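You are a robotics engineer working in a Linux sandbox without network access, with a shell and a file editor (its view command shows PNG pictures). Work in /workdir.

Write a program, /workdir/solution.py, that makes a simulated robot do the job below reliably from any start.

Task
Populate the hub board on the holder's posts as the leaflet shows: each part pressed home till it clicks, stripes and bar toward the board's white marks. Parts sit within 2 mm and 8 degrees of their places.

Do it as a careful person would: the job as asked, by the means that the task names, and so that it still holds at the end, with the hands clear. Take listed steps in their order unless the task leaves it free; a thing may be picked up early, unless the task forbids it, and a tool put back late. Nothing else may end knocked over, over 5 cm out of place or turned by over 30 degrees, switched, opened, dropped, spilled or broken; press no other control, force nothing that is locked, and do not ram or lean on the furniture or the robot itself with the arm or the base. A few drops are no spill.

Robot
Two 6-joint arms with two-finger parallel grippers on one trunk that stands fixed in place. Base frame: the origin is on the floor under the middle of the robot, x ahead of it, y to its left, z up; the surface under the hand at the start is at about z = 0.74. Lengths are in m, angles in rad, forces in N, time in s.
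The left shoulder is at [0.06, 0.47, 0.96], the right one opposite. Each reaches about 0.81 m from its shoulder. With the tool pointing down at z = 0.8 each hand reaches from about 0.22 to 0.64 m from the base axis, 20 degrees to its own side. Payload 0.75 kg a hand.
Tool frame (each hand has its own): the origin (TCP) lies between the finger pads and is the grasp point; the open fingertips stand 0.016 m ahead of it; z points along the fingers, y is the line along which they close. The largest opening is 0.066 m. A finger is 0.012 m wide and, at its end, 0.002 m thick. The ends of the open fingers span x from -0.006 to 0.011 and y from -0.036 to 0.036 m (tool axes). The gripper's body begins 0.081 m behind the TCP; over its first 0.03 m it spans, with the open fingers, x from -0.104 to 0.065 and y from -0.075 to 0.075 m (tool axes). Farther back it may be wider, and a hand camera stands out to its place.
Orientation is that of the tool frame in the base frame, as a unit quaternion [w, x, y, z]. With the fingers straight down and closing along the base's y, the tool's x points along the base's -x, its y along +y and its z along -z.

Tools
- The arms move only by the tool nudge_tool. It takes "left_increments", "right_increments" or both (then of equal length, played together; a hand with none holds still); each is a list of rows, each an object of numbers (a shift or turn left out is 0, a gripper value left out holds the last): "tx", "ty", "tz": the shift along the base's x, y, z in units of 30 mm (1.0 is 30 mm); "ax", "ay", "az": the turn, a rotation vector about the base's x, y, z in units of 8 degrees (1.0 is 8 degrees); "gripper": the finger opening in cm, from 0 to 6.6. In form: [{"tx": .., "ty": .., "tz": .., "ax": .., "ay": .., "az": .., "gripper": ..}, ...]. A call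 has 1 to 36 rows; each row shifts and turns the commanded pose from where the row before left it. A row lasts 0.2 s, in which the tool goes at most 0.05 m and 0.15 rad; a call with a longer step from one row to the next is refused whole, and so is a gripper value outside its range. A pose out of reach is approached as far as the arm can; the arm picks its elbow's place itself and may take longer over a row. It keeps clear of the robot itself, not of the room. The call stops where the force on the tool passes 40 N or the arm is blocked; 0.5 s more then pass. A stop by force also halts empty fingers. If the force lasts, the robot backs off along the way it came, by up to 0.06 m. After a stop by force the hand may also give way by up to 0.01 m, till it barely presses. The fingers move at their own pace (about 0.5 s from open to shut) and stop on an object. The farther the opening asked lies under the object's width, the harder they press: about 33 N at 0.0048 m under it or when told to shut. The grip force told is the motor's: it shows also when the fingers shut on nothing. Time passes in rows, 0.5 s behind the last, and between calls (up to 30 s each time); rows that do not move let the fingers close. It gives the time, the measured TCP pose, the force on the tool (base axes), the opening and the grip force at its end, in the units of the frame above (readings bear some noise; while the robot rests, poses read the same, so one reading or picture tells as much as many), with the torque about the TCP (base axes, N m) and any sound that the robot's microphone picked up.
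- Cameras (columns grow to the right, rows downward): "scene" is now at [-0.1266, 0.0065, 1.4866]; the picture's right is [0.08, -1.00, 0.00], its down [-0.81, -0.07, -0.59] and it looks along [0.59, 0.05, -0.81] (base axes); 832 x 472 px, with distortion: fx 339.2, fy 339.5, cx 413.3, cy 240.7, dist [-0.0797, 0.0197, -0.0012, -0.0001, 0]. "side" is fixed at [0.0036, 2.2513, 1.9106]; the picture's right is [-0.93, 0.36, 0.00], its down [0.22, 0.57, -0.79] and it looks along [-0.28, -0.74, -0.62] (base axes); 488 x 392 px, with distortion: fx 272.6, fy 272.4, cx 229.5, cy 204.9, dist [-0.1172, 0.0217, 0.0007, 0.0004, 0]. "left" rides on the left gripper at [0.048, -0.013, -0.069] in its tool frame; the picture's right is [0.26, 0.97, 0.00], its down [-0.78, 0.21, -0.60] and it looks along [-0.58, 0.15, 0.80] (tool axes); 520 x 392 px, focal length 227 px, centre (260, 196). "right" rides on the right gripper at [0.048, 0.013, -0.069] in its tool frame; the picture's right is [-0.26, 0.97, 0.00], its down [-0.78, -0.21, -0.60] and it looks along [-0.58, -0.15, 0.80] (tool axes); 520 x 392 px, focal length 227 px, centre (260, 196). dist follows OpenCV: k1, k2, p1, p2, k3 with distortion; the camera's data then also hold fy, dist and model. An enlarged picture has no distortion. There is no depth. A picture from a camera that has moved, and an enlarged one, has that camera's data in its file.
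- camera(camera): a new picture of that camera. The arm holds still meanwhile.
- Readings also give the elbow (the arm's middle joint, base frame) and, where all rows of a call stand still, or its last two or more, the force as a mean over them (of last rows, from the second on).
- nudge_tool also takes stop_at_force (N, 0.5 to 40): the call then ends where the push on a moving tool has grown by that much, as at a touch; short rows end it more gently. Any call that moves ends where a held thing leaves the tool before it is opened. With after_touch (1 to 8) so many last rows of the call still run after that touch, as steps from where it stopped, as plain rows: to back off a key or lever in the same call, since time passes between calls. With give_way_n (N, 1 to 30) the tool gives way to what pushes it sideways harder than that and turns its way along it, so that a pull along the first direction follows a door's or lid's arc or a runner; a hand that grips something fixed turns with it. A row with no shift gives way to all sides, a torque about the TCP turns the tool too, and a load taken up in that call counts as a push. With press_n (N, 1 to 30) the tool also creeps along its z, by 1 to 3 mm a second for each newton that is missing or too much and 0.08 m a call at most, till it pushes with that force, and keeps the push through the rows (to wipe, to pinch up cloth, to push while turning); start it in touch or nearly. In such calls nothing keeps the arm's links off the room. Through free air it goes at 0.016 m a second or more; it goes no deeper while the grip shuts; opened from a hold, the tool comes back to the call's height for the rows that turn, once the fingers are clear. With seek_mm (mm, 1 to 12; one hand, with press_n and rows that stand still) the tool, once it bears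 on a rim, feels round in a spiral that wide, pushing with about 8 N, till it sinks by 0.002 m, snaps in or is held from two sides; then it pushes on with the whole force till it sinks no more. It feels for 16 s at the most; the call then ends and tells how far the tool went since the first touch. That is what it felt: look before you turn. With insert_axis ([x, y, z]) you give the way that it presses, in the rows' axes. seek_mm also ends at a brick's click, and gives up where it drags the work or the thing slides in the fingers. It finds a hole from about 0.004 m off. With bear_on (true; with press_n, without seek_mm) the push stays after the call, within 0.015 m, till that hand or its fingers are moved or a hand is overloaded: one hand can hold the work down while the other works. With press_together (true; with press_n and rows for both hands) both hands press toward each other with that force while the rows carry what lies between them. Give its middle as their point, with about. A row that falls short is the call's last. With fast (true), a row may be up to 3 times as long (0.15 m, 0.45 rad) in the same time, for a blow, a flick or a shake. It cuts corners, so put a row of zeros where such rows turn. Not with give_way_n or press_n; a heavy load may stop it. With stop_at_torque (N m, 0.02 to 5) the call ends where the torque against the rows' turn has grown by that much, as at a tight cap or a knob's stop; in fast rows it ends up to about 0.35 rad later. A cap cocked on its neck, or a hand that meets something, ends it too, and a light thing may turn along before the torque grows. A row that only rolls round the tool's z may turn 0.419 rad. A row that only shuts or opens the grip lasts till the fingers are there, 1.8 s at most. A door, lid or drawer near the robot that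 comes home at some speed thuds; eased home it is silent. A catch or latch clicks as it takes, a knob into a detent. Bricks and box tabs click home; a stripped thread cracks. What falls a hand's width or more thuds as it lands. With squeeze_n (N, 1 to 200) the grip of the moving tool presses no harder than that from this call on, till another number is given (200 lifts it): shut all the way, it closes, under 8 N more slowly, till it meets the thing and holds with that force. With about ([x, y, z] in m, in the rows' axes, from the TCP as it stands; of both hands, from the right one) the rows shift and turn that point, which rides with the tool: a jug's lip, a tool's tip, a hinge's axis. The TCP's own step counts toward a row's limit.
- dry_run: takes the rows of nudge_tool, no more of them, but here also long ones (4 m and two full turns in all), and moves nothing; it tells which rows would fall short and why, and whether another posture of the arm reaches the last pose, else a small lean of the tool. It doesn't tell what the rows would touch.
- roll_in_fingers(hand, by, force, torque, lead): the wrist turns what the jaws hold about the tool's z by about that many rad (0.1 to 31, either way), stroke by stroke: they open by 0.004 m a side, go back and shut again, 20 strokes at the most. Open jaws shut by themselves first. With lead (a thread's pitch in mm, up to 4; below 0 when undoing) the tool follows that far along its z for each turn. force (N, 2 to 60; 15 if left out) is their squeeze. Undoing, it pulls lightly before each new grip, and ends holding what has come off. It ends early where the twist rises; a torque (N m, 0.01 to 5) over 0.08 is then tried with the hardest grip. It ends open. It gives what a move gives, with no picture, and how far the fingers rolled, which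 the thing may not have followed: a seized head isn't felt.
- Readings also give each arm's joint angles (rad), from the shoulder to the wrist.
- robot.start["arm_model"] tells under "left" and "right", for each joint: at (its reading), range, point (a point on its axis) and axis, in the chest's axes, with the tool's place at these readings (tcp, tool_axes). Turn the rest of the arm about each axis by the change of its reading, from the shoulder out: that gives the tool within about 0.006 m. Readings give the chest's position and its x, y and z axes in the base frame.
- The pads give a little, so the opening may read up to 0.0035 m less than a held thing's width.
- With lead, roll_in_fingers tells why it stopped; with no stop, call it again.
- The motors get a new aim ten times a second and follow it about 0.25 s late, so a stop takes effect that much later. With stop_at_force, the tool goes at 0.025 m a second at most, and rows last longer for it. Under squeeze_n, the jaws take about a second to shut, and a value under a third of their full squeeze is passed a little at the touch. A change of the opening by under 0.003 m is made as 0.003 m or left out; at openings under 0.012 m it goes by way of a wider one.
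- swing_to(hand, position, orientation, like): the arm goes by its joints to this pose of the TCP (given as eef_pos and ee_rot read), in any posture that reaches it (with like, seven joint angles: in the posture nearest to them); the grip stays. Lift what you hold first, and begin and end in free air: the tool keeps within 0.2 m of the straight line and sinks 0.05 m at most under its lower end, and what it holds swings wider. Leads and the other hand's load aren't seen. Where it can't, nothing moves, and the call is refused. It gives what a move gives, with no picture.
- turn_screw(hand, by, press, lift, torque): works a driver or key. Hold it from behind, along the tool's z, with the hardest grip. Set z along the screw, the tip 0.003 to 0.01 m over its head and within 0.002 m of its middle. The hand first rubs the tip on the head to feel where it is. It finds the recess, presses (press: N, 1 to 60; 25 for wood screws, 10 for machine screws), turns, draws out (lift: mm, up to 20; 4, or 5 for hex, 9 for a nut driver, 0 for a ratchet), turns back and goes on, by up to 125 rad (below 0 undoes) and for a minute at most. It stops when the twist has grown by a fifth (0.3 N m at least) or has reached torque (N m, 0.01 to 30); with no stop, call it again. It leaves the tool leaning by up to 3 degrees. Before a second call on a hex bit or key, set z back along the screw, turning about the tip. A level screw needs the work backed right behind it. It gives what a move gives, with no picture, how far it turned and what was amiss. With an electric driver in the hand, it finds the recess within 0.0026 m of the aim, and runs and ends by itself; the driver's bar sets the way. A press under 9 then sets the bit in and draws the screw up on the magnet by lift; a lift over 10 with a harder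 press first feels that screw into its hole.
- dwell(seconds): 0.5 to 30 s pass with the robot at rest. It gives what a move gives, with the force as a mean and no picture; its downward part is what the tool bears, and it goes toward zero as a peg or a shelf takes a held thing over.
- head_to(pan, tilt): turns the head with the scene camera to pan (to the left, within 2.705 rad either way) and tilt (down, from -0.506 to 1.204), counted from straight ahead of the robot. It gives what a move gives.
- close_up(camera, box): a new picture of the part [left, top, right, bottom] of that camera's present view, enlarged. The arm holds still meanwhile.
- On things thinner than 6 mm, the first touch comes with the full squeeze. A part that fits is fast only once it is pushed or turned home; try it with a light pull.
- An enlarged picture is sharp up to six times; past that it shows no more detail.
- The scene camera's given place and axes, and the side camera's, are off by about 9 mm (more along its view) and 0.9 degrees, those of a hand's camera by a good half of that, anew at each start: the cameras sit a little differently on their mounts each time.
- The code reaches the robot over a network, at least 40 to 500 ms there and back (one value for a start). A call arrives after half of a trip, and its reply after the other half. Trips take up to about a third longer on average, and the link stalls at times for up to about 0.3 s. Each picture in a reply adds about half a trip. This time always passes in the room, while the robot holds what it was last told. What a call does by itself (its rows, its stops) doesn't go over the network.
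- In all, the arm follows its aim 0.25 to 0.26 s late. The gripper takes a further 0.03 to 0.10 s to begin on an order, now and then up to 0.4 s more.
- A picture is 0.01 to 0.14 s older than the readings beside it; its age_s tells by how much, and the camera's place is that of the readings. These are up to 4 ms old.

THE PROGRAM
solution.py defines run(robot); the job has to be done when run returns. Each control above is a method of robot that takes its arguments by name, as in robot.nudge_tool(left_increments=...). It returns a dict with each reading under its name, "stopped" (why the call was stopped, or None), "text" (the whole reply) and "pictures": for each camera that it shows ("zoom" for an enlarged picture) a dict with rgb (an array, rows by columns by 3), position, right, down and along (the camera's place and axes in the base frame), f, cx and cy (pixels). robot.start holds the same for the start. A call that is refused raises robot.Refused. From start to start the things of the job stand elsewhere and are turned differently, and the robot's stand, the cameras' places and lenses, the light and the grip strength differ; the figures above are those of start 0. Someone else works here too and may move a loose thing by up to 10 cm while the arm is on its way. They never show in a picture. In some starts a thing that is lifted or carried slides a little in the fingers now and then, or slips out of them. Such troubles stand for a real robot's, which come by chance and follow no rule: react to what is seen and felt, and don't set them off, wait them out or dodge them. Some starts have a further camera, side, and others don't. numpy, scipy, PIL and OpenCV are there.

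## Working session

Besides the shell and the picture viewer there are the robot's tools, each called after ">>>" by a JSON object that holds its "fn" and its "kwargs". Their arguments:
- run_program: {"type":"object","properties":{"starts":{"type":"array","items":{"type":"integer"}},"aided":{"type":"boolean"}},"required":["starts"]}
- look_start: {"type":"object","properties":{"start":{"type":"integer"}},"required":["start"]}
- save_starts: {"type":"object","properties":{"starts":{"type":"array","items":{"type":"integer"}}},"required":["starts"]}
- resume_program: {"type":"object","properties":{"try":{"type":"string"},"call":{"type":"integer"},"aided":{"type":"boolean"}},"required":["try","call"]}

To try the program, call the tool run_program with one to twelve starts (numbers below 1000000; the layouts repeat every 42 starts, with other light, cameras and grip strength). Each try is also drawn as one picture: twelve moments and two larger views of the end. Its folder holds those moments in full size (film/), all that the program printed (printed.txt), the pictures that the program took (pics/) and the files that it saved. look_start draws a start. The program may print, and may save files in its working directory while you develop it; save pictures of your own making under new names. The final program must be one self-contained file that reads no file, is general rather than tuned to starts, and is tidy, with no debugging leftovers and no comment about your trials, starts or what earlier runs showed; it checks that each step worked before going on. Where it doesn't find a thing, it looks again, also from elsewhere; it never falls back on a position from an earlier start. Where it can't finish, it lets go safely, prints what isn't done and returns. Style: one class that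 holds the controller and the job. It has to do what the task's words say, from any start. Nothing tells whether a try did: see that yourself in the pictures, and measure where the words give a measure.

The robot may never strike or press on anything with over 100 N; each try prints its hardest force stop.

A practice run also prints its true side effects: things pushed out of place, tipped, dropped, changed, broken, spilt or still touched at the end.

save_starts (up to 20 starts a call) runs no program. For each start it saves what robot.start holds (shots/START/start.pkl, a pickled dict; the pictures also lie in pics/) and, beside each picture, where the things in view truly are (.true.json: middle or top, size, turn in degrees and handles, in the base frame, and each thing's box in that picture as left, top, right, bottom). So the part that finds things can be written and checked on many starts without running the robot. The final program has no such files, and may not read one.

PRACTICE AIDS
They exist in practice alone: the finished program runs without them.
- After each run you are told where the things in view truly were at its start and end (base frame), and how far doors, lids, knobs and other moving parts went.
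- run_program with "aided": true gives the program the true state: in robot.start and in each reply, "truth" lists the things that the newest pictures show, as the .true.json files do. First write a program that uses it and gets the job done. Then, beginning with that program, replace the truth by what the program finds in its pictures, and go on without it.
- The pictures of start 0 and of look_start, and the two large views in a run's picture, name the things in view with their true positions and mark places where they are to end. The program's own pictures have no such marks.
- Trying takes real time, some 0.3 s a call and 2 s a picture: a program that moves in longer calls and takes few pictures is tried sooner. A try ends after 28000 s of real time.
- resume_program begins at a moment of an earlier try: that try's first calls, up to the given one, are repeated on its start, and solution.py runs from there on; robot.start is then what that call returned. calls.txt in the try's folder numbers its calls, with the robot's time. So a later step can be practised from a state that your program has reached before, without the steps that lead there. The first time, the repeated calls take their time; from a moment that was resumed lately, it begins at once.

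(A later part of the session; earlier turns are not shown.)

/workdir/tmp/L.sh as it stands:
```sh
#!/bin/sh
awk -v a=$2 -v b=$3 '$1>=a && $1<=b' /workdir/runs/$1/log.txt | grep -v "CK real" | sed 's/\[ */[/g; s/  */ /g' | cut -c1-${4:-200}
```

View /workdir/tmp/m.png

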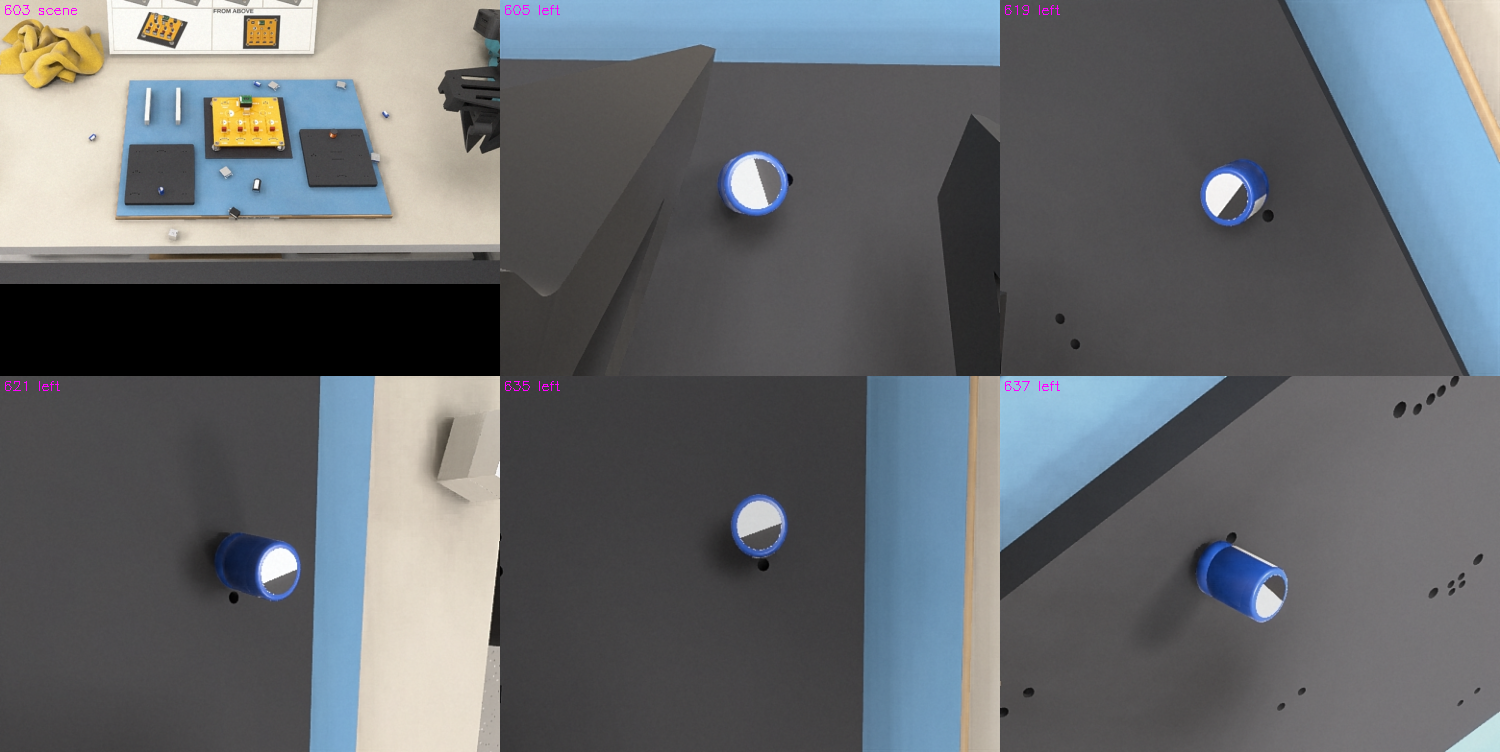

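```bash
cd /workdir; tmp/L.sh 046_start162 610 690 250 | grep -v "SURVEY\|surveyed\|last fit" | cut -c1-175; echo; tmp/L.sh 046_start137 240 275 250 | cut -c1-200
```

```text
610 t1501 closed gap 7.3 for 8.4 err [-0.07 0.35 -0.28] [-0. 0. -0.]
612 t1504 hold l fuse True views 1 share 0.63 len 62 d [-0.56 0.38 0.47] rot [-0.02 -0.01 -0.02] mid [-0.72 0.38 15.8 ] gap 7.3 bite [3.75 1.27]
612 t1504 HANDOVER from left cost 3.5 offer 2.9 at [368. 13. 803.] w 8.4
619 t1520 hold l fuse True views 2 share 0.63 len 95 d [0.79 0.01 -0.86] rot [0.01 -0.06 0.04] mid [0.08 0.39 14.94] gap 7.3 bite [8.22 0.89]
625 t1534 settle r 1.3 1.7,-0.2,2.7 1.5,0.9,-1.5 -0.8,-0.5,-1.3 -0.3,1.2,1.3 -0.2,0.2,-0.8
627 t1538 settle r 0.9 -1.1,-0.7,-0.2 -0.6,0.5,0.2
630 t1544 closed gap 16.1 for 8.4 err [-1.96 -1.07 -30.98] [0. 0. 0.]
630 t1544 TROUBLE the right fingers missed
634 t1550 hold l fuse True views 1 share 0.60 len 61 d [0.69 0.02 -0.82] rot [-0. 0.01 -0.03] mid [0.77 0.41 14.12] gap 7.3 bite [13.95 0.52]
634 t1550 HANDOVER from left cost 6.6 offer 6.5 at [369. -34. 804.] w 8.4
642 t1566 hold l fuse True views 2 share 0.57 len 92 d [-0.19 -0.08 0.13] rot [-0. 0.01 0.01] mid [0.58 0.33 14.24] gap 7.3 bite [12.85 0.57]
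648 t1579 settle r 1.3 -0.3,-0.7,-1.1 -0.9,-0.7,-1.0 1.6,-0.5,0.8 -0.3,-1.7,-3.6 2.6,0.0,2.2
652 t1588 settle r 0.9 -0.1,0.4,1.1 -0.7,-1.1,-0.2 1.2,1.2,0.7 0.4,-0.2,-0.1
655 t1594 closed gap 16.3 for 8.4 err [0.94 1.6 -33.14] [-0. -0.01 -0. ]
655 t1594 TROUBLE the right fingers missed
658 t1598 hold l fuse True views 1 share 0.51 len 62 d [0.02 -0.01 -0.04] rot [0. -0.04 0.01] mid [0.6 0.31 14.2 ] gap 7.3 bite [13.18 0.57]
658 t1598 HANDOVER from left cost 6.5 offer 6.4 at [331. -34. 805.] w 8.4
665 t1609 hold l fuse True views 2 share 0.66 len 92 d [0.22 -0.21 -0.07] rot [0.02 0.02 -0.01] mid [0.82 0.11 14.14] gap 7.3 bite [13.76 0.53]
667 t1613 settle r 1.3 0.4,-0.2,0.6
668 t1615 settle r 0.9 0.2,0.5,0.3
671 t1620 closed gap 16.2 for 8.4 err [1.03 0. -33.85] [-0. 0. 0.]
671 t1620 TROUBLE the right fingers missed
674 t1625 hold l fuse True views 1 share 0.56 len 60 d [-0.03 -0.07 0.02] rot [0. 0.02 0.01] mid [0.79 0.04 14.16] gap 7.3 bite [13.49 0.53]
674 t1625 HANDOVER from left cost 6.5 offer 6.3 at [373. 55. 805.] w 8.4
681 t1636 hold l fuse True views 2 share 0.59 len 90 d [-0.24 -0.01 0.28] rot [-0. -0.01 -0.01] mid [0.55 0.03 14.44] gap 7.3 bite [11.48 0.66]
685 t1645 settle r 1.3 2.1,1.1,0.3 -1.0,-0.3,-0.8 -0.8,-1.0,-0.0
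687 t1649 settle r 0.9 0.1,0.9,0.2 0.3,-0.7,-0.0
688 t1650 closed gap 7.3 for 8.4 err [-0.58 0.13 -0.46] [-0. -0. 0.]

241 t625 settle l 1.3 0.9,0.6,0.8 1.5,-1.2,1.5 -0.2,3.1,-2.0 0.0,-0.4,0.3
243 t630 settle l 0.9 -1.3,0.7,-1.5 0.7,0.5,-0.2
244 t632 closed gap 21.6 for 22.0 err [-0.04 0.98 0.74] [-0. -0. -0.]
247 t635 hold l chip True views 1 share 0.83 len 154 d [0.38 -0.18 -0.76] rot [0.03 -0.02 0.03] mid [-1.2 -0.05 14.23] gap 20.8 bite [27.34 0.66]
247 t635 INSERT left ('chip', 0, 40) cost 3.9 tilt 40 q3 1.01 travel 4.0
253 t646 hold l chip True views 2 share 0.72 len 212 d [0.24 -0.1 -0.49] rot [0.01 -0.01 0. ] mid [-0.96 -0.15 13.75] gap 20.8 bite [30.51 0.85]
253 t646 board d [0.12 0.52 0.64] [0.76 4.65 0.57] share 0.7 | tips [1.68 -1.4 5.33] rot [-0.01 0. -0. ]
258 t659 settle l 1.1 -0.1,-1.6,0.9 0.4,-2.5,1.8 -0.5,0.5,-2.0 0.4,0.3,-1.1 0.2,1.1,0.1
259 t661 feel 0.7,1.0,-3.1/5/3N
266 t677 holder [513. 48.4 753. ] h-89 0.855251458280771
266 t677 board d [-0.89 -1.86 -0.64] [-0.77 -4.65 6.54] share 0.4 | tips [-259.84 -156.08 56.22] rot [0.01 0.96 -2.98]
266 t677 TROUBLE the board is not where it was
268 t679 hold l chip True views 1 share 0.84 len 153 d [-0.15 -0.03 0.22] rot [0. -0. 0.] mid [-1.11 -0.18 13.97] gap 20.8 bite [29.21 0.83]
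268 t679 INSERT left ('chip', 0, 40) cost 4.0 tilt 41 q3 1.04 travel 4.0
275 t701 hold l chip True views 2 share 0.69 len 221 d [0.03 0.09 0.08] rot [-0.01 0. -0. ] mid [-1.08 -0.09 14.05] gap 20.8 bite [28.86 0.88]
275 t701 board d [-0.03 0.24 0.76] [-0.04 4.63 -0.94] share 0.71 | tips [1.36 -0.09 6.75] rot [0. -0.02 -0. ]
```

```bash
cd /workdir; ls src dev; wc -l src/*; cat build.sh; cat tmp/ed.py
```

```text
dev:
__pycache__
board.py
bot.py
ctl.py
dbg.py
driver.py
lib.py
main.py
vis.py
wrap.py

src:
a_geom.py
b_kit.py
c_vision.py
d_plan.py
e_job.py
f_find.py
g_parts.py
   295 src/a_geom.py
   269 src/b_kit.py
   393 src/c_vision.py
   190 src/d_plan.py
   492 src/e_job.py
   269 src/f_find.py
   563 src/g_parts.py
  2471 total
#!/bin/sh
cd /workdir; cat src/*.py > dev/main.py
def sub(p,a,b,n=1):
    p='/workdir/src/'+[f for f in __import__('os').listdir('/workdir/src') if f.startswith(p)][0] if len(p)==1 else p
    s=open(p).read(); assert a in s,(p,a[:60]); open(p,'w').write(s.replace(a,b,n))
def between(p,a,b,new):
    p='/workdir/src/'+[f for f in __import__('os').listdir('/workdir/src') if f.startswith(p)][0] if len(p)==1 else p
    s=open(p).read(); i=s.index(a); k=s.index(b,i) if b else len(s); open(p,'w').write(s[:i]+new+s[k:])
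```

```bash
cd /workdir; cat src/e_job.py
```

```text
# ---------------------------------------------------------------- the job

PARK = {hand: backward(hand, frame(-EZ, -EX, [280, 370 * SIDE[hand], 960])) for hand in HANDS}
WAIT = {hand: backward(hand, frame(-EZ, -EX, [400, 300 * SIDE[hand], 850])) for hand in HANDS}
ROW_KEYS, ROW_UNITS = ('tx', 'ty', 'tz', 'ax', 'ay', 'az'), np.repeat([30, np.radians(8)], 3)
LEAST_STEP = np.array([2, 5, 3, 3, 3, 3]) * 1e-3
PLATE_TOPS = {'left foam': FOAM_TOP, 'right foam': FOAM_TOP, 'board on risers': BOARD_ON_RISERS}
PLATE_SIZES = {'mat': MAT_SIZE, 'left foam': FOAM_SIZE, 'right foam': FOAM_SIZE, 'holder': HOLDER_SIZE, 'board': BOARD_SIZE}
KIT_PLACES = {name: shift([*FOAM_PLACE.get(name, BOARD_START), top - MAT_TOP]) for name, top in PLATE_TOPS.items()}
SURVEY_SIZE, SURVEY_ROWS, LEAFLET_FOOT = (860, 480), (-200, 215), 190
HANDOVER_COST, RELAY_COST = 3., 10.
STANDOFF, TAP_DEPTH = 60., 4.5
GENTLE, FIRM = 5., 200.
TIME_ALLOWED = 12000.


def doubt(turns, shifts, axes=np.eye(4)):
    """A covariance from the spreads of the turns about, and the shifts along, some axes."""
    R = np.kron(np.eye(2), axes[:3, :3])
    return R * np.r_[turns * np.ones(3), shifts * np.ones(3)] ** 2 @ R.T


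class HubAssembler:
    """Controls both arms and does the job. A step that goes wrong raises RuntimeError and is tried anew."""

    def __init__(self, robot):
        self.robot, self.random = robot, np.random.default_rng(1)
        self.arms = {hand: Record(calibration=np.zeros(18), fingers=np.eye(4), skews=[], part=None, squeeze=FIRM)
                     for hand in HANDS}
        self.plates, self.loose, self.clutter, self.blanks, self.losses, self.filled = {}, [], [], [], [], ()
        self.margin, self.snaps, self.setbacks, self.combings = 30, 0, 0, 0
        self.head_camera, self.last_survey, self.deadline = None, None, robot.start['t'] + TIME_ALLOWED
        self.read(robot.start)
        for hand in HANDS:
            self.forget_command(hand)
        self.map_room()

    # ------------------------------------------------------------ readings and kinematics

    def read(self, reply):
        self.reply = reply
        self.snaps += 'snap' in str(reply.get('heard'))
        for hand, arm in self.arms.items():
            rotation = Rotation.from_quat(np.roll(reply[f'{hand}_ee_rot'], -1)).as_matrix()
            T = pose(rotation, 1000 * np.array(reply[f'{hand}_eef_pos']))
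            arm.q = sharpen(hand, np.delete(reply[f'{hand}_joint angles'], 2), 3e-4, T, 6e-4)
            arm.gap, arm.force = 1000 * reply[f'{hand}_finger_gap'], np.array(reply[f'{hand}_force'])
            arm.pinching = reply[f'{hand}_grip_force'] > 1

    def tool(self, hand, q=None):
        """The true pose of the tool."""
        arm = self.arms[hand]
        offsets, stand, _ = corrections(hand, arm.calibration)
        return stand @ forward(hand, (arm.q if q is None else q) + offsets) @ arm.fingers

    def solve(self, hand, T):
        """The joint readings at which the tool truly has this pose."""
        arm = self.arms[hand]
        offsets, stand, _ = corrections(hand, arm.calibration)
        return backward(hand, inverse(stand) @ T @ inverse(arm.fingers)) - offsets

    def mount(self, hand):
        arm = self.arms[hand]
        return inverse(arm.fingers) @ corrections(hand, arm.calibration)[2]

    def apart(self, hand, q, other_q=None, first=0):
        """The distance from the other arm at these joint angles."""
        other_q = self.arms[OTHER[hand]].q if other_q is None else other_q
        return gap_between(*(arm_balls(h, joints + self.arms[h].calibration[:6], first)
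                             for h, joints in ((hand, q), (OTHER[hand], other_q))))

    # ------------------------------------------------------------ motion

    def forget_command(self, hand):
        arm = self.arms[hand]
        arm.aim, arm.command, arm.bias = arm.q, commanded(hand, arm.q)[:3, 3], ORIGIN

    def send(self, hand, aims=(), gap=None, rest=0):
        """Command an arm through these joint angles, then let some rows pass."""
        arm = self.arms[hand]
        aims = np.vstack([arm.aim, *aims])
        T = shift(arm.bias) @ commanded(hand, aims)
        T[0, :3, 3] = arm.command
        rows = []
        for step in np.c_[np.diff(T[:, :3, 3], axis=0), twist(T[1:] @ inverse(T[:-1]))]:
            count = 1 + int(max(norm(step[:3]) / 49, norm(step[3:]) / .147))
            rows += [dict(zip(ROW_KEYS, (step / count / ROW_UNITS).tolist())) for _ in range(count)]
        rows += [{} for _ in range(rest)]
        if gap is not None:
            rows[0]['gripper'] = float(np.clip(gap, 0, 66)) / 10
        for first in range(0, len(rows), 36):
            self.read(self.robot.nudge_tool(**{f'{hand}_increments': rows[first:first + 36]}, squeeze_n=arm.squeeze))
            if self.reply['stopped'] or 'out of reach' in self.reply['text']:
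                self.forget_command(hand)
                raise RuntimeError(f"the {hand} arm fell short: {self.reply['stopped'] or 'out of reach'}")
        arm.aim, arm.command = aims[-1], T[-1, :3, 3]

    def follow(self, hand, legs, pace=36., gap=None, learning=1.):
        """Move along paths of joint angles, aiming beyond each joint by what its friction holds it back.

        A move that ends in free air teaches the arm's bias.
        """
        arm = self.arms[hand]
        q, slack, aims = arm.q, np.clip(arm.aim - arm.q, -SLACK, SLACK), []
        for step in np.vstack([eased(hand, np.array(leg), pace) for leg in legs]):
            q, slack = step, np.clip(slack + 12 * (step - q), -SLACK, SLACK)
            aims.append(q + slack)
        self.send(hand, aims, gap)
        if learning:
            miss = forward(hand, q)[:3, 3] - forward(hand, arm.q)[:3, 3]
            gain = learning * np.interp(norm(miss), (1.2, 3.5, 8, 20), (.4, .8, .8, .3))
            arm.aim, arm.bias = arm.q + slack, arm.bias + gain * miss

    def straight(self, hand, start, end):
        """Joint angles along the straight way of the fingertips between two poses."""
        t = np.linspace(0, 1, 9)[:, None]
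        a, b = apply(start, TIP), apply(end, TIP)
        return self.solve(hand, shift(t * (b - a)) @ about(turn(t * twist(end @ inverse(start))), a) @ start)

    def withdraw(self, hand, way):
        """Leave a tight place along a straight way, slowly at first."""
        T = self.tool(hand)
        poses = [T, shift(5 * unit(way)) @ T, shift(way) @ T]
        self.follow(hand, [self.straight(hand, a, b) for a, b in zip(poses, poses[1:])], 9.)

    def come_in(self, hand, T, way, learning=1.):
        """Back off and come in to a pose along a way, so that friction acts on each joint as it did before."""
        q, back = self.solve(hand, shift([ORIGIN, -way]) @ T)
        back = q - np.where(q < back, -1, 1) * np.maximum(np.abs(q - back), LEAST_STEP)
        self.follow(hand, [[self.arms[hand].q, back], [back, q]], 6., learning=learning)

    def settle(self, hand, T, way, tolerance, tries=5):
        """Come in to a pose until the fingertips are there within the tolerance; true if they get there.

        A bump teaches nothing about the arm's bias, and the second one ends the attempt.
        """
        arm, bumps = self.arms[hand], 0
        for attempt in range(tries):
            bias = arm.bias
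            self.come_in(hand, T, way, 1. if attempt < 2 else .55)
            miss = apply(T, TIP) - apply(self.tool(hand), TIP)
            if norm(miss * [1, 1, 1.4]) < tolerance * (1 + .12 * attempt):
                return True
            if miss @ unit(way) > 2.5 and arm.force @ unit(way) < -10:
                arm.bias, bumps = bias, bumps + 1
                if bumps == 2:
                    break
        return False

    def grip(self, hand, gap):
        """Move the fingers, with the arm's pull against its own friction taken off."""
        arm = self.arms[hand]
        rest = 3 if arm.squeeze == FIRM else 6
        try:
            self.send(hand, [arm.q], gap, rest)
        except RuntimeError:        # a part that passes from one hand to the other stops the call
            self.send(hand, [arm.q], gap, rest)

    def lowest(self, hand, q):
        return apply(self.tool(hand, q), OUTLINE)[..., 2].min(-1) - self.margin

    def route(self, hand, start, goal):
        """Legs that lead up, across and down to the goal, clear of the room and of the other arm; or None."""
        up, down = (self.straight(hand, T, shift(max(SAFE_HEIGHT - self.lowest(hand, q), 0) * EZ) @ T)
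                    for q, T in ((start, self.tool(hand, start)), (goal, self.tool(hand, goal))))
        up[0], down[0] = start, goal
        t = np.linspace(0, 1, 41)
        for hump in (0, 60, 140):
            swing = np.linspace(up[-1], down[-1], len(t))
            for _ in range(5):
                lack = np.maximum(SAFE_HEIGHT + hump * np.sin(np.pi * t) - self.lowest(hand, swing),
                                  np.minimum(130 * np.sin(np.pi * t), 30) - over_platform(hand, swing))
                swing[1:-1, 1] -= np.maximum(lack[1:-1], 0) / 550
            legs = [up, swing, down[::-1]]
            if (self.apart(hand, np.vstack(legs)).min() >= min(8 + self.margin, self.apart(hand, start) - 2)
                    and headroom(self.reliefs[12], self.tool(hand, swing[3:-3]), BODY_SKIN).min() > 0):
                return [leg for leg in legs if np.abs(leg[-1] - leg[0]).max() > 1e-3] or [swing]
        return None

    def in_free_air(self, hand, tools):
        """Joint angles for these poses of the tool, and their strain, which is infinite close to the table."""
        q = self.solve(hand, tools)
        cost = strain(hand, q)
        live = cost < np.inf
        cost[live] += np.where(headroom(self.reliefs[12], tools[live], np.vstack([BODY_SKIN, OUTLINE])) > 8, 0, np.inf)
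        return q, cost

    def way_out(self, hand):
        """A short straight leg that takes a hand well away from the other arm."""
        T = self.tool(hand)
        ends = shift(70 * direction(*grid(np.arange(12) * np.pi / 6, (0., .5, 1., 1.4)))) @ T
        legs = np.array([self.straight(hand, T, end) for end in ends])
        room = self.apart(hand, legs)
        return legs[np.argmin(np.minimum(self.in_free_air(hand, ends)[1], 99) - room[:, -1] / 10 - room.min(1))]

    def berth(self, hand):
        """Where a hand stands aside: an empty one out of the head's sight, a loaded one low over the table."""
        return (PARK if self.arms[hand].part is None else WAIT)[hand]

    def way_to(self, hand, goal):
        """A route to the goal, if need be away from the other arm first, or by way of the berth; or None."""
        start, berth, out = self.arms[hand].q, self.berth(hand), self.way_out(hand)
        for legs, stops in (([], [start, goal]), ([out], [out[-1], goal]), ([], [start, berth, goal]),
                            ([out], [out[-1], berth, goal])):
            routes = [self.route(hand, a, b) for a, b in zip(stops, stops[1:])]
            if all(routes):
                return sum(routes, legs)
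        return None

    def travel(self, hand, goal, gap=None):
        """Go to these joint angles; the other arm, if empty, is parked when it is in the way."""
        legs = self.route(hand, self.arms[hand].q, goal)
        if legs is None:
            if self.arms[OTHER[hand]].part is None:
                self.park(OTHER[hand])
            legs = self.way_to(hand, goal)
        if legs is None:
            raise RuntimeError(f'no way for the {hand} arm')
        self.follow(hand, legs, gap=gap)

    def park(self, hand):
        berth = self.berth(hand)
        if np.abs(self.arms[hand].q - berth).max() > .1:
            out = self.way_out(hand)
            self.follow(hand, self.way_to(hand, berth) or [out, [out[-1], berth]])

    def park_both(self):
        for hand in sorted(HANDS, key=lambda hand: -SIDE[hand] * self.tool(hand)[1, 3]):
            self.park(hand)

    # ------------------------------------------------------------ the room

    def standing(self, without=None):
        """The kinds and poses of the parts that lie about or sit on the board."""
        return ([(part.kind, part.pose) for part in self.loose if part is not without]
                + [(seat[0], self.plates['board'] @ seat_pose(seat)) for seat in self.filled])

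    def map_room(self, without=None):
        """Draw the ground, and reliefs with margins of some mm, from all that is known to be on the table."""
        ground = np.full(RELIEF_SIZE, TABLE, np.float32)
        for name, size in PLATE_SIZES.items():
            if name in self.plates:
                raise_relief(ground, footprint(self.plates[name], size), self.plates[name][2, 3])
        relief, things = ground.copy(), [(points, TABLE + 70) for points in self.clutter]
        if 'mat' in self.plates:
            mat = self.plates['mat']
            foot = max([LEAFLET_FOOT] + [apply(inverse(mat) @ part.pose, hull_points(part.kind))[:, 1].max() + 14
                                         for part in self.loose])
            things += [(footprint(mat @ shift([0, foot + 100 + step, 0]), (520, 200)), 790 + 2.5 * step)
                       for step in range(0, 130, 20)]
            things += [(footprint(mat @ shift([*place, 0]), RISER_SIZE), BOARD_ON_RISERS - 1) for place in RISER_PLACES]
        if 'board' in self.plates:
            board = self.plates['board']
            things += [(footprint(self.plates['holder'] @ shift(post), (5, 5)), BOARD_ON_POSTS + 4) for post in POSTS]
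            things += [(footprint(board @ shift([x, y, 0]), (2 * a, 2 * b)), board[2, 3] + top)
                       for x, y, _, top, a, b in board_model().solids if without != 'headers']
        for kind, T in self.standing(without):
            points = apply(T, hull_points(kind))
            things.append((points, points[:, 2].max() + 1.5))
        for points, height in things:
            raise_relief(relief, points, height)
        self.ground, self.reliefs = ground, {margin: widened(relief, margin) for margin in (0, 1, 2, 3, 12)}

    def rate(self, hand, holds, T, clearance=TIP_CLEARANCE):
        """The holds that a hand can have of a thing at the poses T, with their costs and the fingers' travel."""
        tools = T @ inverse(holds.hold)
        holds = with_cost(holds, strain(hand, self.solve(hand, tools)) + 1.5 * (1 + tools[:, 2, 2]), tool=tools)
        cost, travel = np.full(len(holds.cost), np.inf), np.zeros(len(holds.cost))
        for width in np.unique(holds.width):
            live = np.flatnonzero(holds.width == width)
            for opening, margin, price in FINGER_ROOM:
                room = headroom(self.reliefs[margin], holds.tool[live], finger_skin(width - 1, opening + 1)) - clearance
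                live, room = live[room > 0], room[room > 0]
                cost[live], travel[live] = price + np.maximum(1 - room / 1.3, 0), opening
        holds = with_cost(holds, cost, travel=travel)
        room = headroom(self.reliefs[12], holds.tool, BODY_SKIN)
        return with_cost(holds, np.where(room > 2, 2.5 * np.maximum(1 - room / 20, 0) ** 2, np.inf))

    def cheapest(self, cost, count=1, variety=0.):
        """Indices of the lowest costs; chance has a say for variety, and more so after setbacks."""
        order = np.argsort(cost + self.random.random(len(cost)) * (variety + .7 * min(self.setbacks, 5)))[:count]
        return order[cost[order] < np.inf]

    # ------------------------------------------------------------ pictures

    def picture(self, camera, point=None, span=None):
        """A picture, enlarged so that it spans some mm round a point if one is given.

        A hand camera's place, less its steady skew against the readings, sharpens the arm's joint angles.
        """
        if self.reply['t'] > self.deadline:
            raise TimeoutError('the time is up')
        if point is None:
            data = self.robot.camera(camera=camera)['pictures'][camera]
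        else:
            lens = self.head if camera == 'scene' else self.lens(camera)
            extent = span * lens.K[0, 0] / max(apply(inverse(lens.camera), point)[2], 1) / lens.size[1]
            half = lens.size / 2 * np.clip(extent, 1 / 6, 1)
            centre = np.clip(project(lens, point), half, lens.size - half)
            data = self.robot.close_up(camera=camera, box=np.r_[centre - half, centre + half].tolist())['pictures']['zoom']
        picture = Record(
            rgb=data['rgb'], size=np.array(data['rgb'].shape[1::-1]), screens=[],
            K=np.array([[data['f'], 0, data['cx'] - .5], [0, data['f'], data['cy'] - .5], [0, 0, 1]]),
            camera=frame(data['along'], data['right'], 1000 * np.array(data['position'])))
        if camera in HANDS:
            arm, seen = self.arms[camera], picture.camera @ inverse(CAMERA[camera])
            arm.skews.append(seen[:3, 3] - forward(camera, arm.q)[:3, 3])
            arm.q = picture.q = sharpen(camera, arm.q, 2e-3, shift(-np.median(arm.skews, 0)) @ seen, 1e-4)
            picture.camera, picture.screens = self.lens(camera).camera, self.screens(HANDS)
        return picture

    def lens(self, hand):
        return Record(camera=self.tool(hand) @ self.mount(hand), size=PICTURE,
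                      K=np.array([[FOCAL, 0, PICTURE[0] / 2], [0, FOCAL, PICTURE[1] / 2], [0, 0, 1]]))

    def screens(self, hands):
        return [solid for hand in hands for solid in placed(self.tool(hand), finger_solids(self.arms[hand].gap))]

    def vantages(self, hand, point, distances, elevations):
        """Joint angles and camera places, the present ones if they do, from which a hand sees a point."""
        azimuth, elevation, distance, roll = grid(np.arange(24) * np.pi / 12, elevations, distances, np.arange(8) * np.pi / 4)
        way = direction(azimuth, elevation)
        eyes = point + distance[:, None] * way
        tools = frame(-way, direction(azimuth + np.pi / 2), eyes) @ spin(EZ, roll) @ spin(EX, -.4) @ inverse(self.mount(hand))
        q = self.solve(hand, tools)
        keep = np.flatnonzero(strain(hand, q) < 2)
        keep = keep[(headroom(self.reliefs[12], tools[keep], OUTLINE) > 8) & (self.lowest(hand, q[keep]) > SAFE_HEIGHT - 25)]
        q, eyes, lens = q[keep], eyes[keep], self.lens(hand)
        way = lens.camera[:3, 3] - point
        if ((np.abs(project(lens, point) - (260, 90)) < (150, 45)).all() and way @ lens.camera[:3, 2] < 0
                and .7 * min(distances) < norm(way) < 1.15 * max(distances) and unit(way)[2] > np.sin(min(elevations))):
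            q, eyes = np.vstack([q, self.arms[hand].q]), np.vstack([eyes, point + way])
        return q, eyes

    def effort(self, hand, q):
        travel = np.abs((q - self.arms[hand].q) * [2, 2, 2, 1, 1, 1]).max(1)
        return .5 * travel + .4 * (travel > 0) + strain(hand, q)

    def blocked(self, eyes, points):
        """Whether things on the table hide each of the points from each eye."""
        rays = unit(eyes[:, None] - points)[:, :, None] * np.arange(12, 70, 2.)[:, None] + points[:, None]
        return (rays[..., 2] < height_at(self.reliefs[0], rays) - 1.5).any(-1)

    def look(self, point, span, earlier=(), distances=(140, 200), elevations=(.75, 1., 1.3), marks=None):
        """A picture of a point by the handiest empty hand, from another side than the earlier pictures.

        The marks are places that should not be hidden. What the other hand holds is not looked at edge on.
        """
        choices, marks = [], point + 2 * np.eye(3) if marks is None else marks
        for hand in HANDS:
            if self.arms[hand].part is None:
                q, eyes = self.vantages(hand, point, distances, elevations)
                hidden, crowded = self.blocked(eyes, marks), self.apart(hand, q) < 15
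                cost = self.effort(hand, q) + norm(eyes - point) / 150 + 2 * crowded
                if self.arms[OTHER[hand]].part is not None:
                    screens = self.screens([OTHER[hand]]) + placed(self.tool(OTHER[hand]), BODY_SOLIDS)
                    hidden |= np.transpose([behind_screens(screens, mark, eyes, -.5) for mark in marks])
                    cost += 2.5 * np.maximum(1 - np.abs(unit(eyes - point) @ self.tool(OTHER[hand])[:3, 1]) / .3, 0)
                    cost[crowded] = np.inf
                for picture in earlier:
                    cost += 12 * np.maximum(unit(eyes - point) @ unit(picture.camera[:3, 3] - point) - .68, 0)
                cost += 6 * hidden.mean(1)
                choices += [(cost[i], hand, q[i]) for i in self.cheapest(cost, 12)]
        for _, hand, q in sorted(choices, key=lambda choice: choice[0]):
            arm, other = self.arms[hand], self.arms[OTHER[hand]]
            if np.any(q != arm.q) or arm.gap < 60:
                if other.part is not None and self.way_to(hand, q) is None:
                    continue
                self.travel(hand, q, 66)
            ray = np.linspace(self.lens(hand).camera[:3, 3], point, 12), np.linspace(0, 12, 12)
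            if other.part is None and gap_between(arm_balls(OTHER[hand], other.q), ray) < 0:
                self.park(OTHER[hand])
            return self.picture(hand, point, span)
        raise RuntimeError('a place cannot be looked at')

    def overview(self):
        """An enlarged picture of the table from the head, with both hands out of the way.

        The mat's corners tell at first where the head's camera is, and from then on whether the kit has been shifted.
        """
        self.park_both()
        picture, mat = self.picture('scene', self.focus, 490), self.plates['mat']
        picture.camera = picture.camera if self.head_camera is None else self.head_camera
        seen, expected = find_corners(picture, 'mat', MAT_SIZE, mat), footprint(mat, MAT_SIZE)
        if self.head_camera is None:
            if seen is None:
                raise RuntimeError('the mat is not in sight')
            self.head_camera = picture.camera = camera_by_corners(picture, seen, expected)
        elif seen is not None and norm(seen - expected).max() > 3.5:
            self.plates = {name: plate_pose(seen) @ inverse(mat) @ T for name, T in self.plates.items()}
        return picture

    # ------------------------------------------------------------ calibration

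    def calibrate(self):
        """Find the kit, and the errors of both arms and their cameras."""
        self.plates, self.margin, sights = {}, 30, []
        self.park_both()
        self.read(self.robot.head_to(pan=0., tilt=.85))
        self.head, table = self.picture('scene'), shift([450, 0, MAT_TOP]) @ spin(EZ, -np.pi / 2)
        corners = find_corners(self.picture('scene', table[:3, 3], 560), 'mat', MAT_SIZE, table)
        if corners is None:
            raise RuntimeError('the mat is not in sight')
        self.focus, self.plates['mat'] = corners.mean(0), plate_pose(corners)
        self.plates.update({name: self.plates['mat'] @ place for name, place in KIT_PLACES.items()})
        self.map_room()
        for hand in HANDS:
            self.sight_plates(hand, sights)
            self.park(hand)
            self.fit_fingers(hand)
        seen = {sight.name for sight in sights}
        mat = np.mean([self.plates[name] @ inverse(KIT_PLACES[name]) for name in seen & FOAM_PLACE.keys() or seen], 0)
        self.plates['mat'] = frame(EZ, mat[:3, 0], np.r_[mat[:2, 3], MAT_TOP])
        self.plates.update({name: self.plates['mat'] @ KIT_PLACES[name] for name in KIT_PLACES.keys() - seen})
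        self.plates['holder'] = self.plates['mat'] @ shift([*HOLDER_PLACE, HOLDER_TOP - MAT_TOP])
        self.plates['board'], self.margin = self.plates['board on risers'], 0
        self.map_room()
        return True

    def sight_information(self, hand, q, point):
        """What a sight of a plate at this point tells about the calibration, for each of these postures."""
        steps = np.vstack([np.zeros(18), np.diag(CALIBRATION_SPREAD) / 100])
        seen = inverse(camera_pose(hand, q[:, None], self.arms[hand].calibration + steps)) @ shift(point)
        J = 100 * np.concatenate([(seen[:, 1:, :3, 3] - seen[:, :1, :3, 3]) / .3,
                                  twist(inverse(seen[:, :1]) @ seen[:, 1:]) / .003], -1)
        return J @ J.transpose(0, 2, 1)

    def sight_plates(self, hand, sights, count=12):
        """Look at the plates' holes from the postures that tell most about the arm's errors."""
        known, misses = np.eye(18), dict.fromkeys(PLATE_TOPS, 0)
        while sum(sight.hand == hand for sight in sights) < count:
            if sum(misses.values()) > count:
                raise RuntimeError(f'the {hand} camera does not make out the holes')
            choices = []
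            for name in PLATE_TOPS:
                point = self.plates[name][:3, 3]
                q = self.vantages(hand, point, (170, 230), (.7, 1., 1.35))[0][:-1:3]
                if len(q):
                    information = self.sight_information(hand, q, point)
                    gain = np.linalg.slogdet(known + information)[1] - .8 * self.effort(hand, q) - 3 * misses[name]
                    choices.append((gain.max(), name, q[gain.argmax()], information[gain.argmax()]))
            _, name, q, information = max(choices, key=lambda choice: choice[0])
            self.travel(hand, q, 66)
            picture = self.picture(hand, self.plates[name][:3, 3], 150)
            found = find_holes(picture, HOLES[name], self.plates[name])
            if found:
                sights.append(Record(hand=hand, name=name, q=picture.q, seen=inverse(found.camera) @ shift(found.centre),
                                     centre=found.centre))
                known = known + information
                self.fit_calibration(sights)
            else:
                known, misses[name] = known + information / 50, misses[name] + 1

    def fit_calibration(self, sights):
        """Fit both arms' errors and the plates' places to all sights."""
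        names = list(PLATE_TOPS)
        rough = self.plates['mat'] @ np.array(list(KIT_PLACES.values()))
        spread = np.r_[CALIBRATION_SPREAD, CALIBRATION_SPREAD, np.tile([25, 25, .2, .05], len(names))]

        def plates(x):
            x = x[36:].reshape(-1, 4)
            return rough @ shift(x[:, :3]) @ spin(EZ, x[:, 3])

        def misfit(scaled):
            x, errors = scaled * spread, [scaled / 3]
            for i, hand in enumerate(HANDS):
                own = [sight for sight in sights if sight.hand == hand]
                if own:
                    seen = camera_pose(hand, np.array([s.q for s in own]), x[18 * i:18 * i + 18]) @ [s.seen for s in own]
                    D = inverse(plates(x)[[names.index(s.name) for s in own]] @ shift([s.centre for s in own])) @ seen
                    errors += [D[:, :3, 3].ravel() / .9, twist(D).ravel() / .009]
            return np.concatenate(errors)

        start = least_squares(misfit, np.zeros(len(spread)), max_nfev=3).x
        x = least_squares(misfit, start, loss='soft_l1', max_nfev=8).x * spread
        self.plates.update(zip(names, plates(x)))
        for i, hand in enumerate(HANDS):
            self.arms[hand].calibration = x[18 * i:18 * i + 18]

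    def fit_fingers(self, hand):
        """Find where exactly a hand's camera sees its own fingertips."""
        arm = self.arms[hand]
        for gap in (24, 12):
            self.grip(hand, gap)
            picture = self.picture(hand, apply(self.tool(hand), TIP), 34)
            picture.screens, T = self.screens([hand]), self.tool(hand)
            view, model = view_of(picture, apply(T, TIP), 22, .02), finger_model(arm.gap)
            fit = refine(model, T[None], [view], doubt=doubt(.003, [.6, .6, .03], view.camera))[0]
            if fit.share > .3:
                arm.fingers = arm.fingers @ inverse(T) @ fit.pose
```

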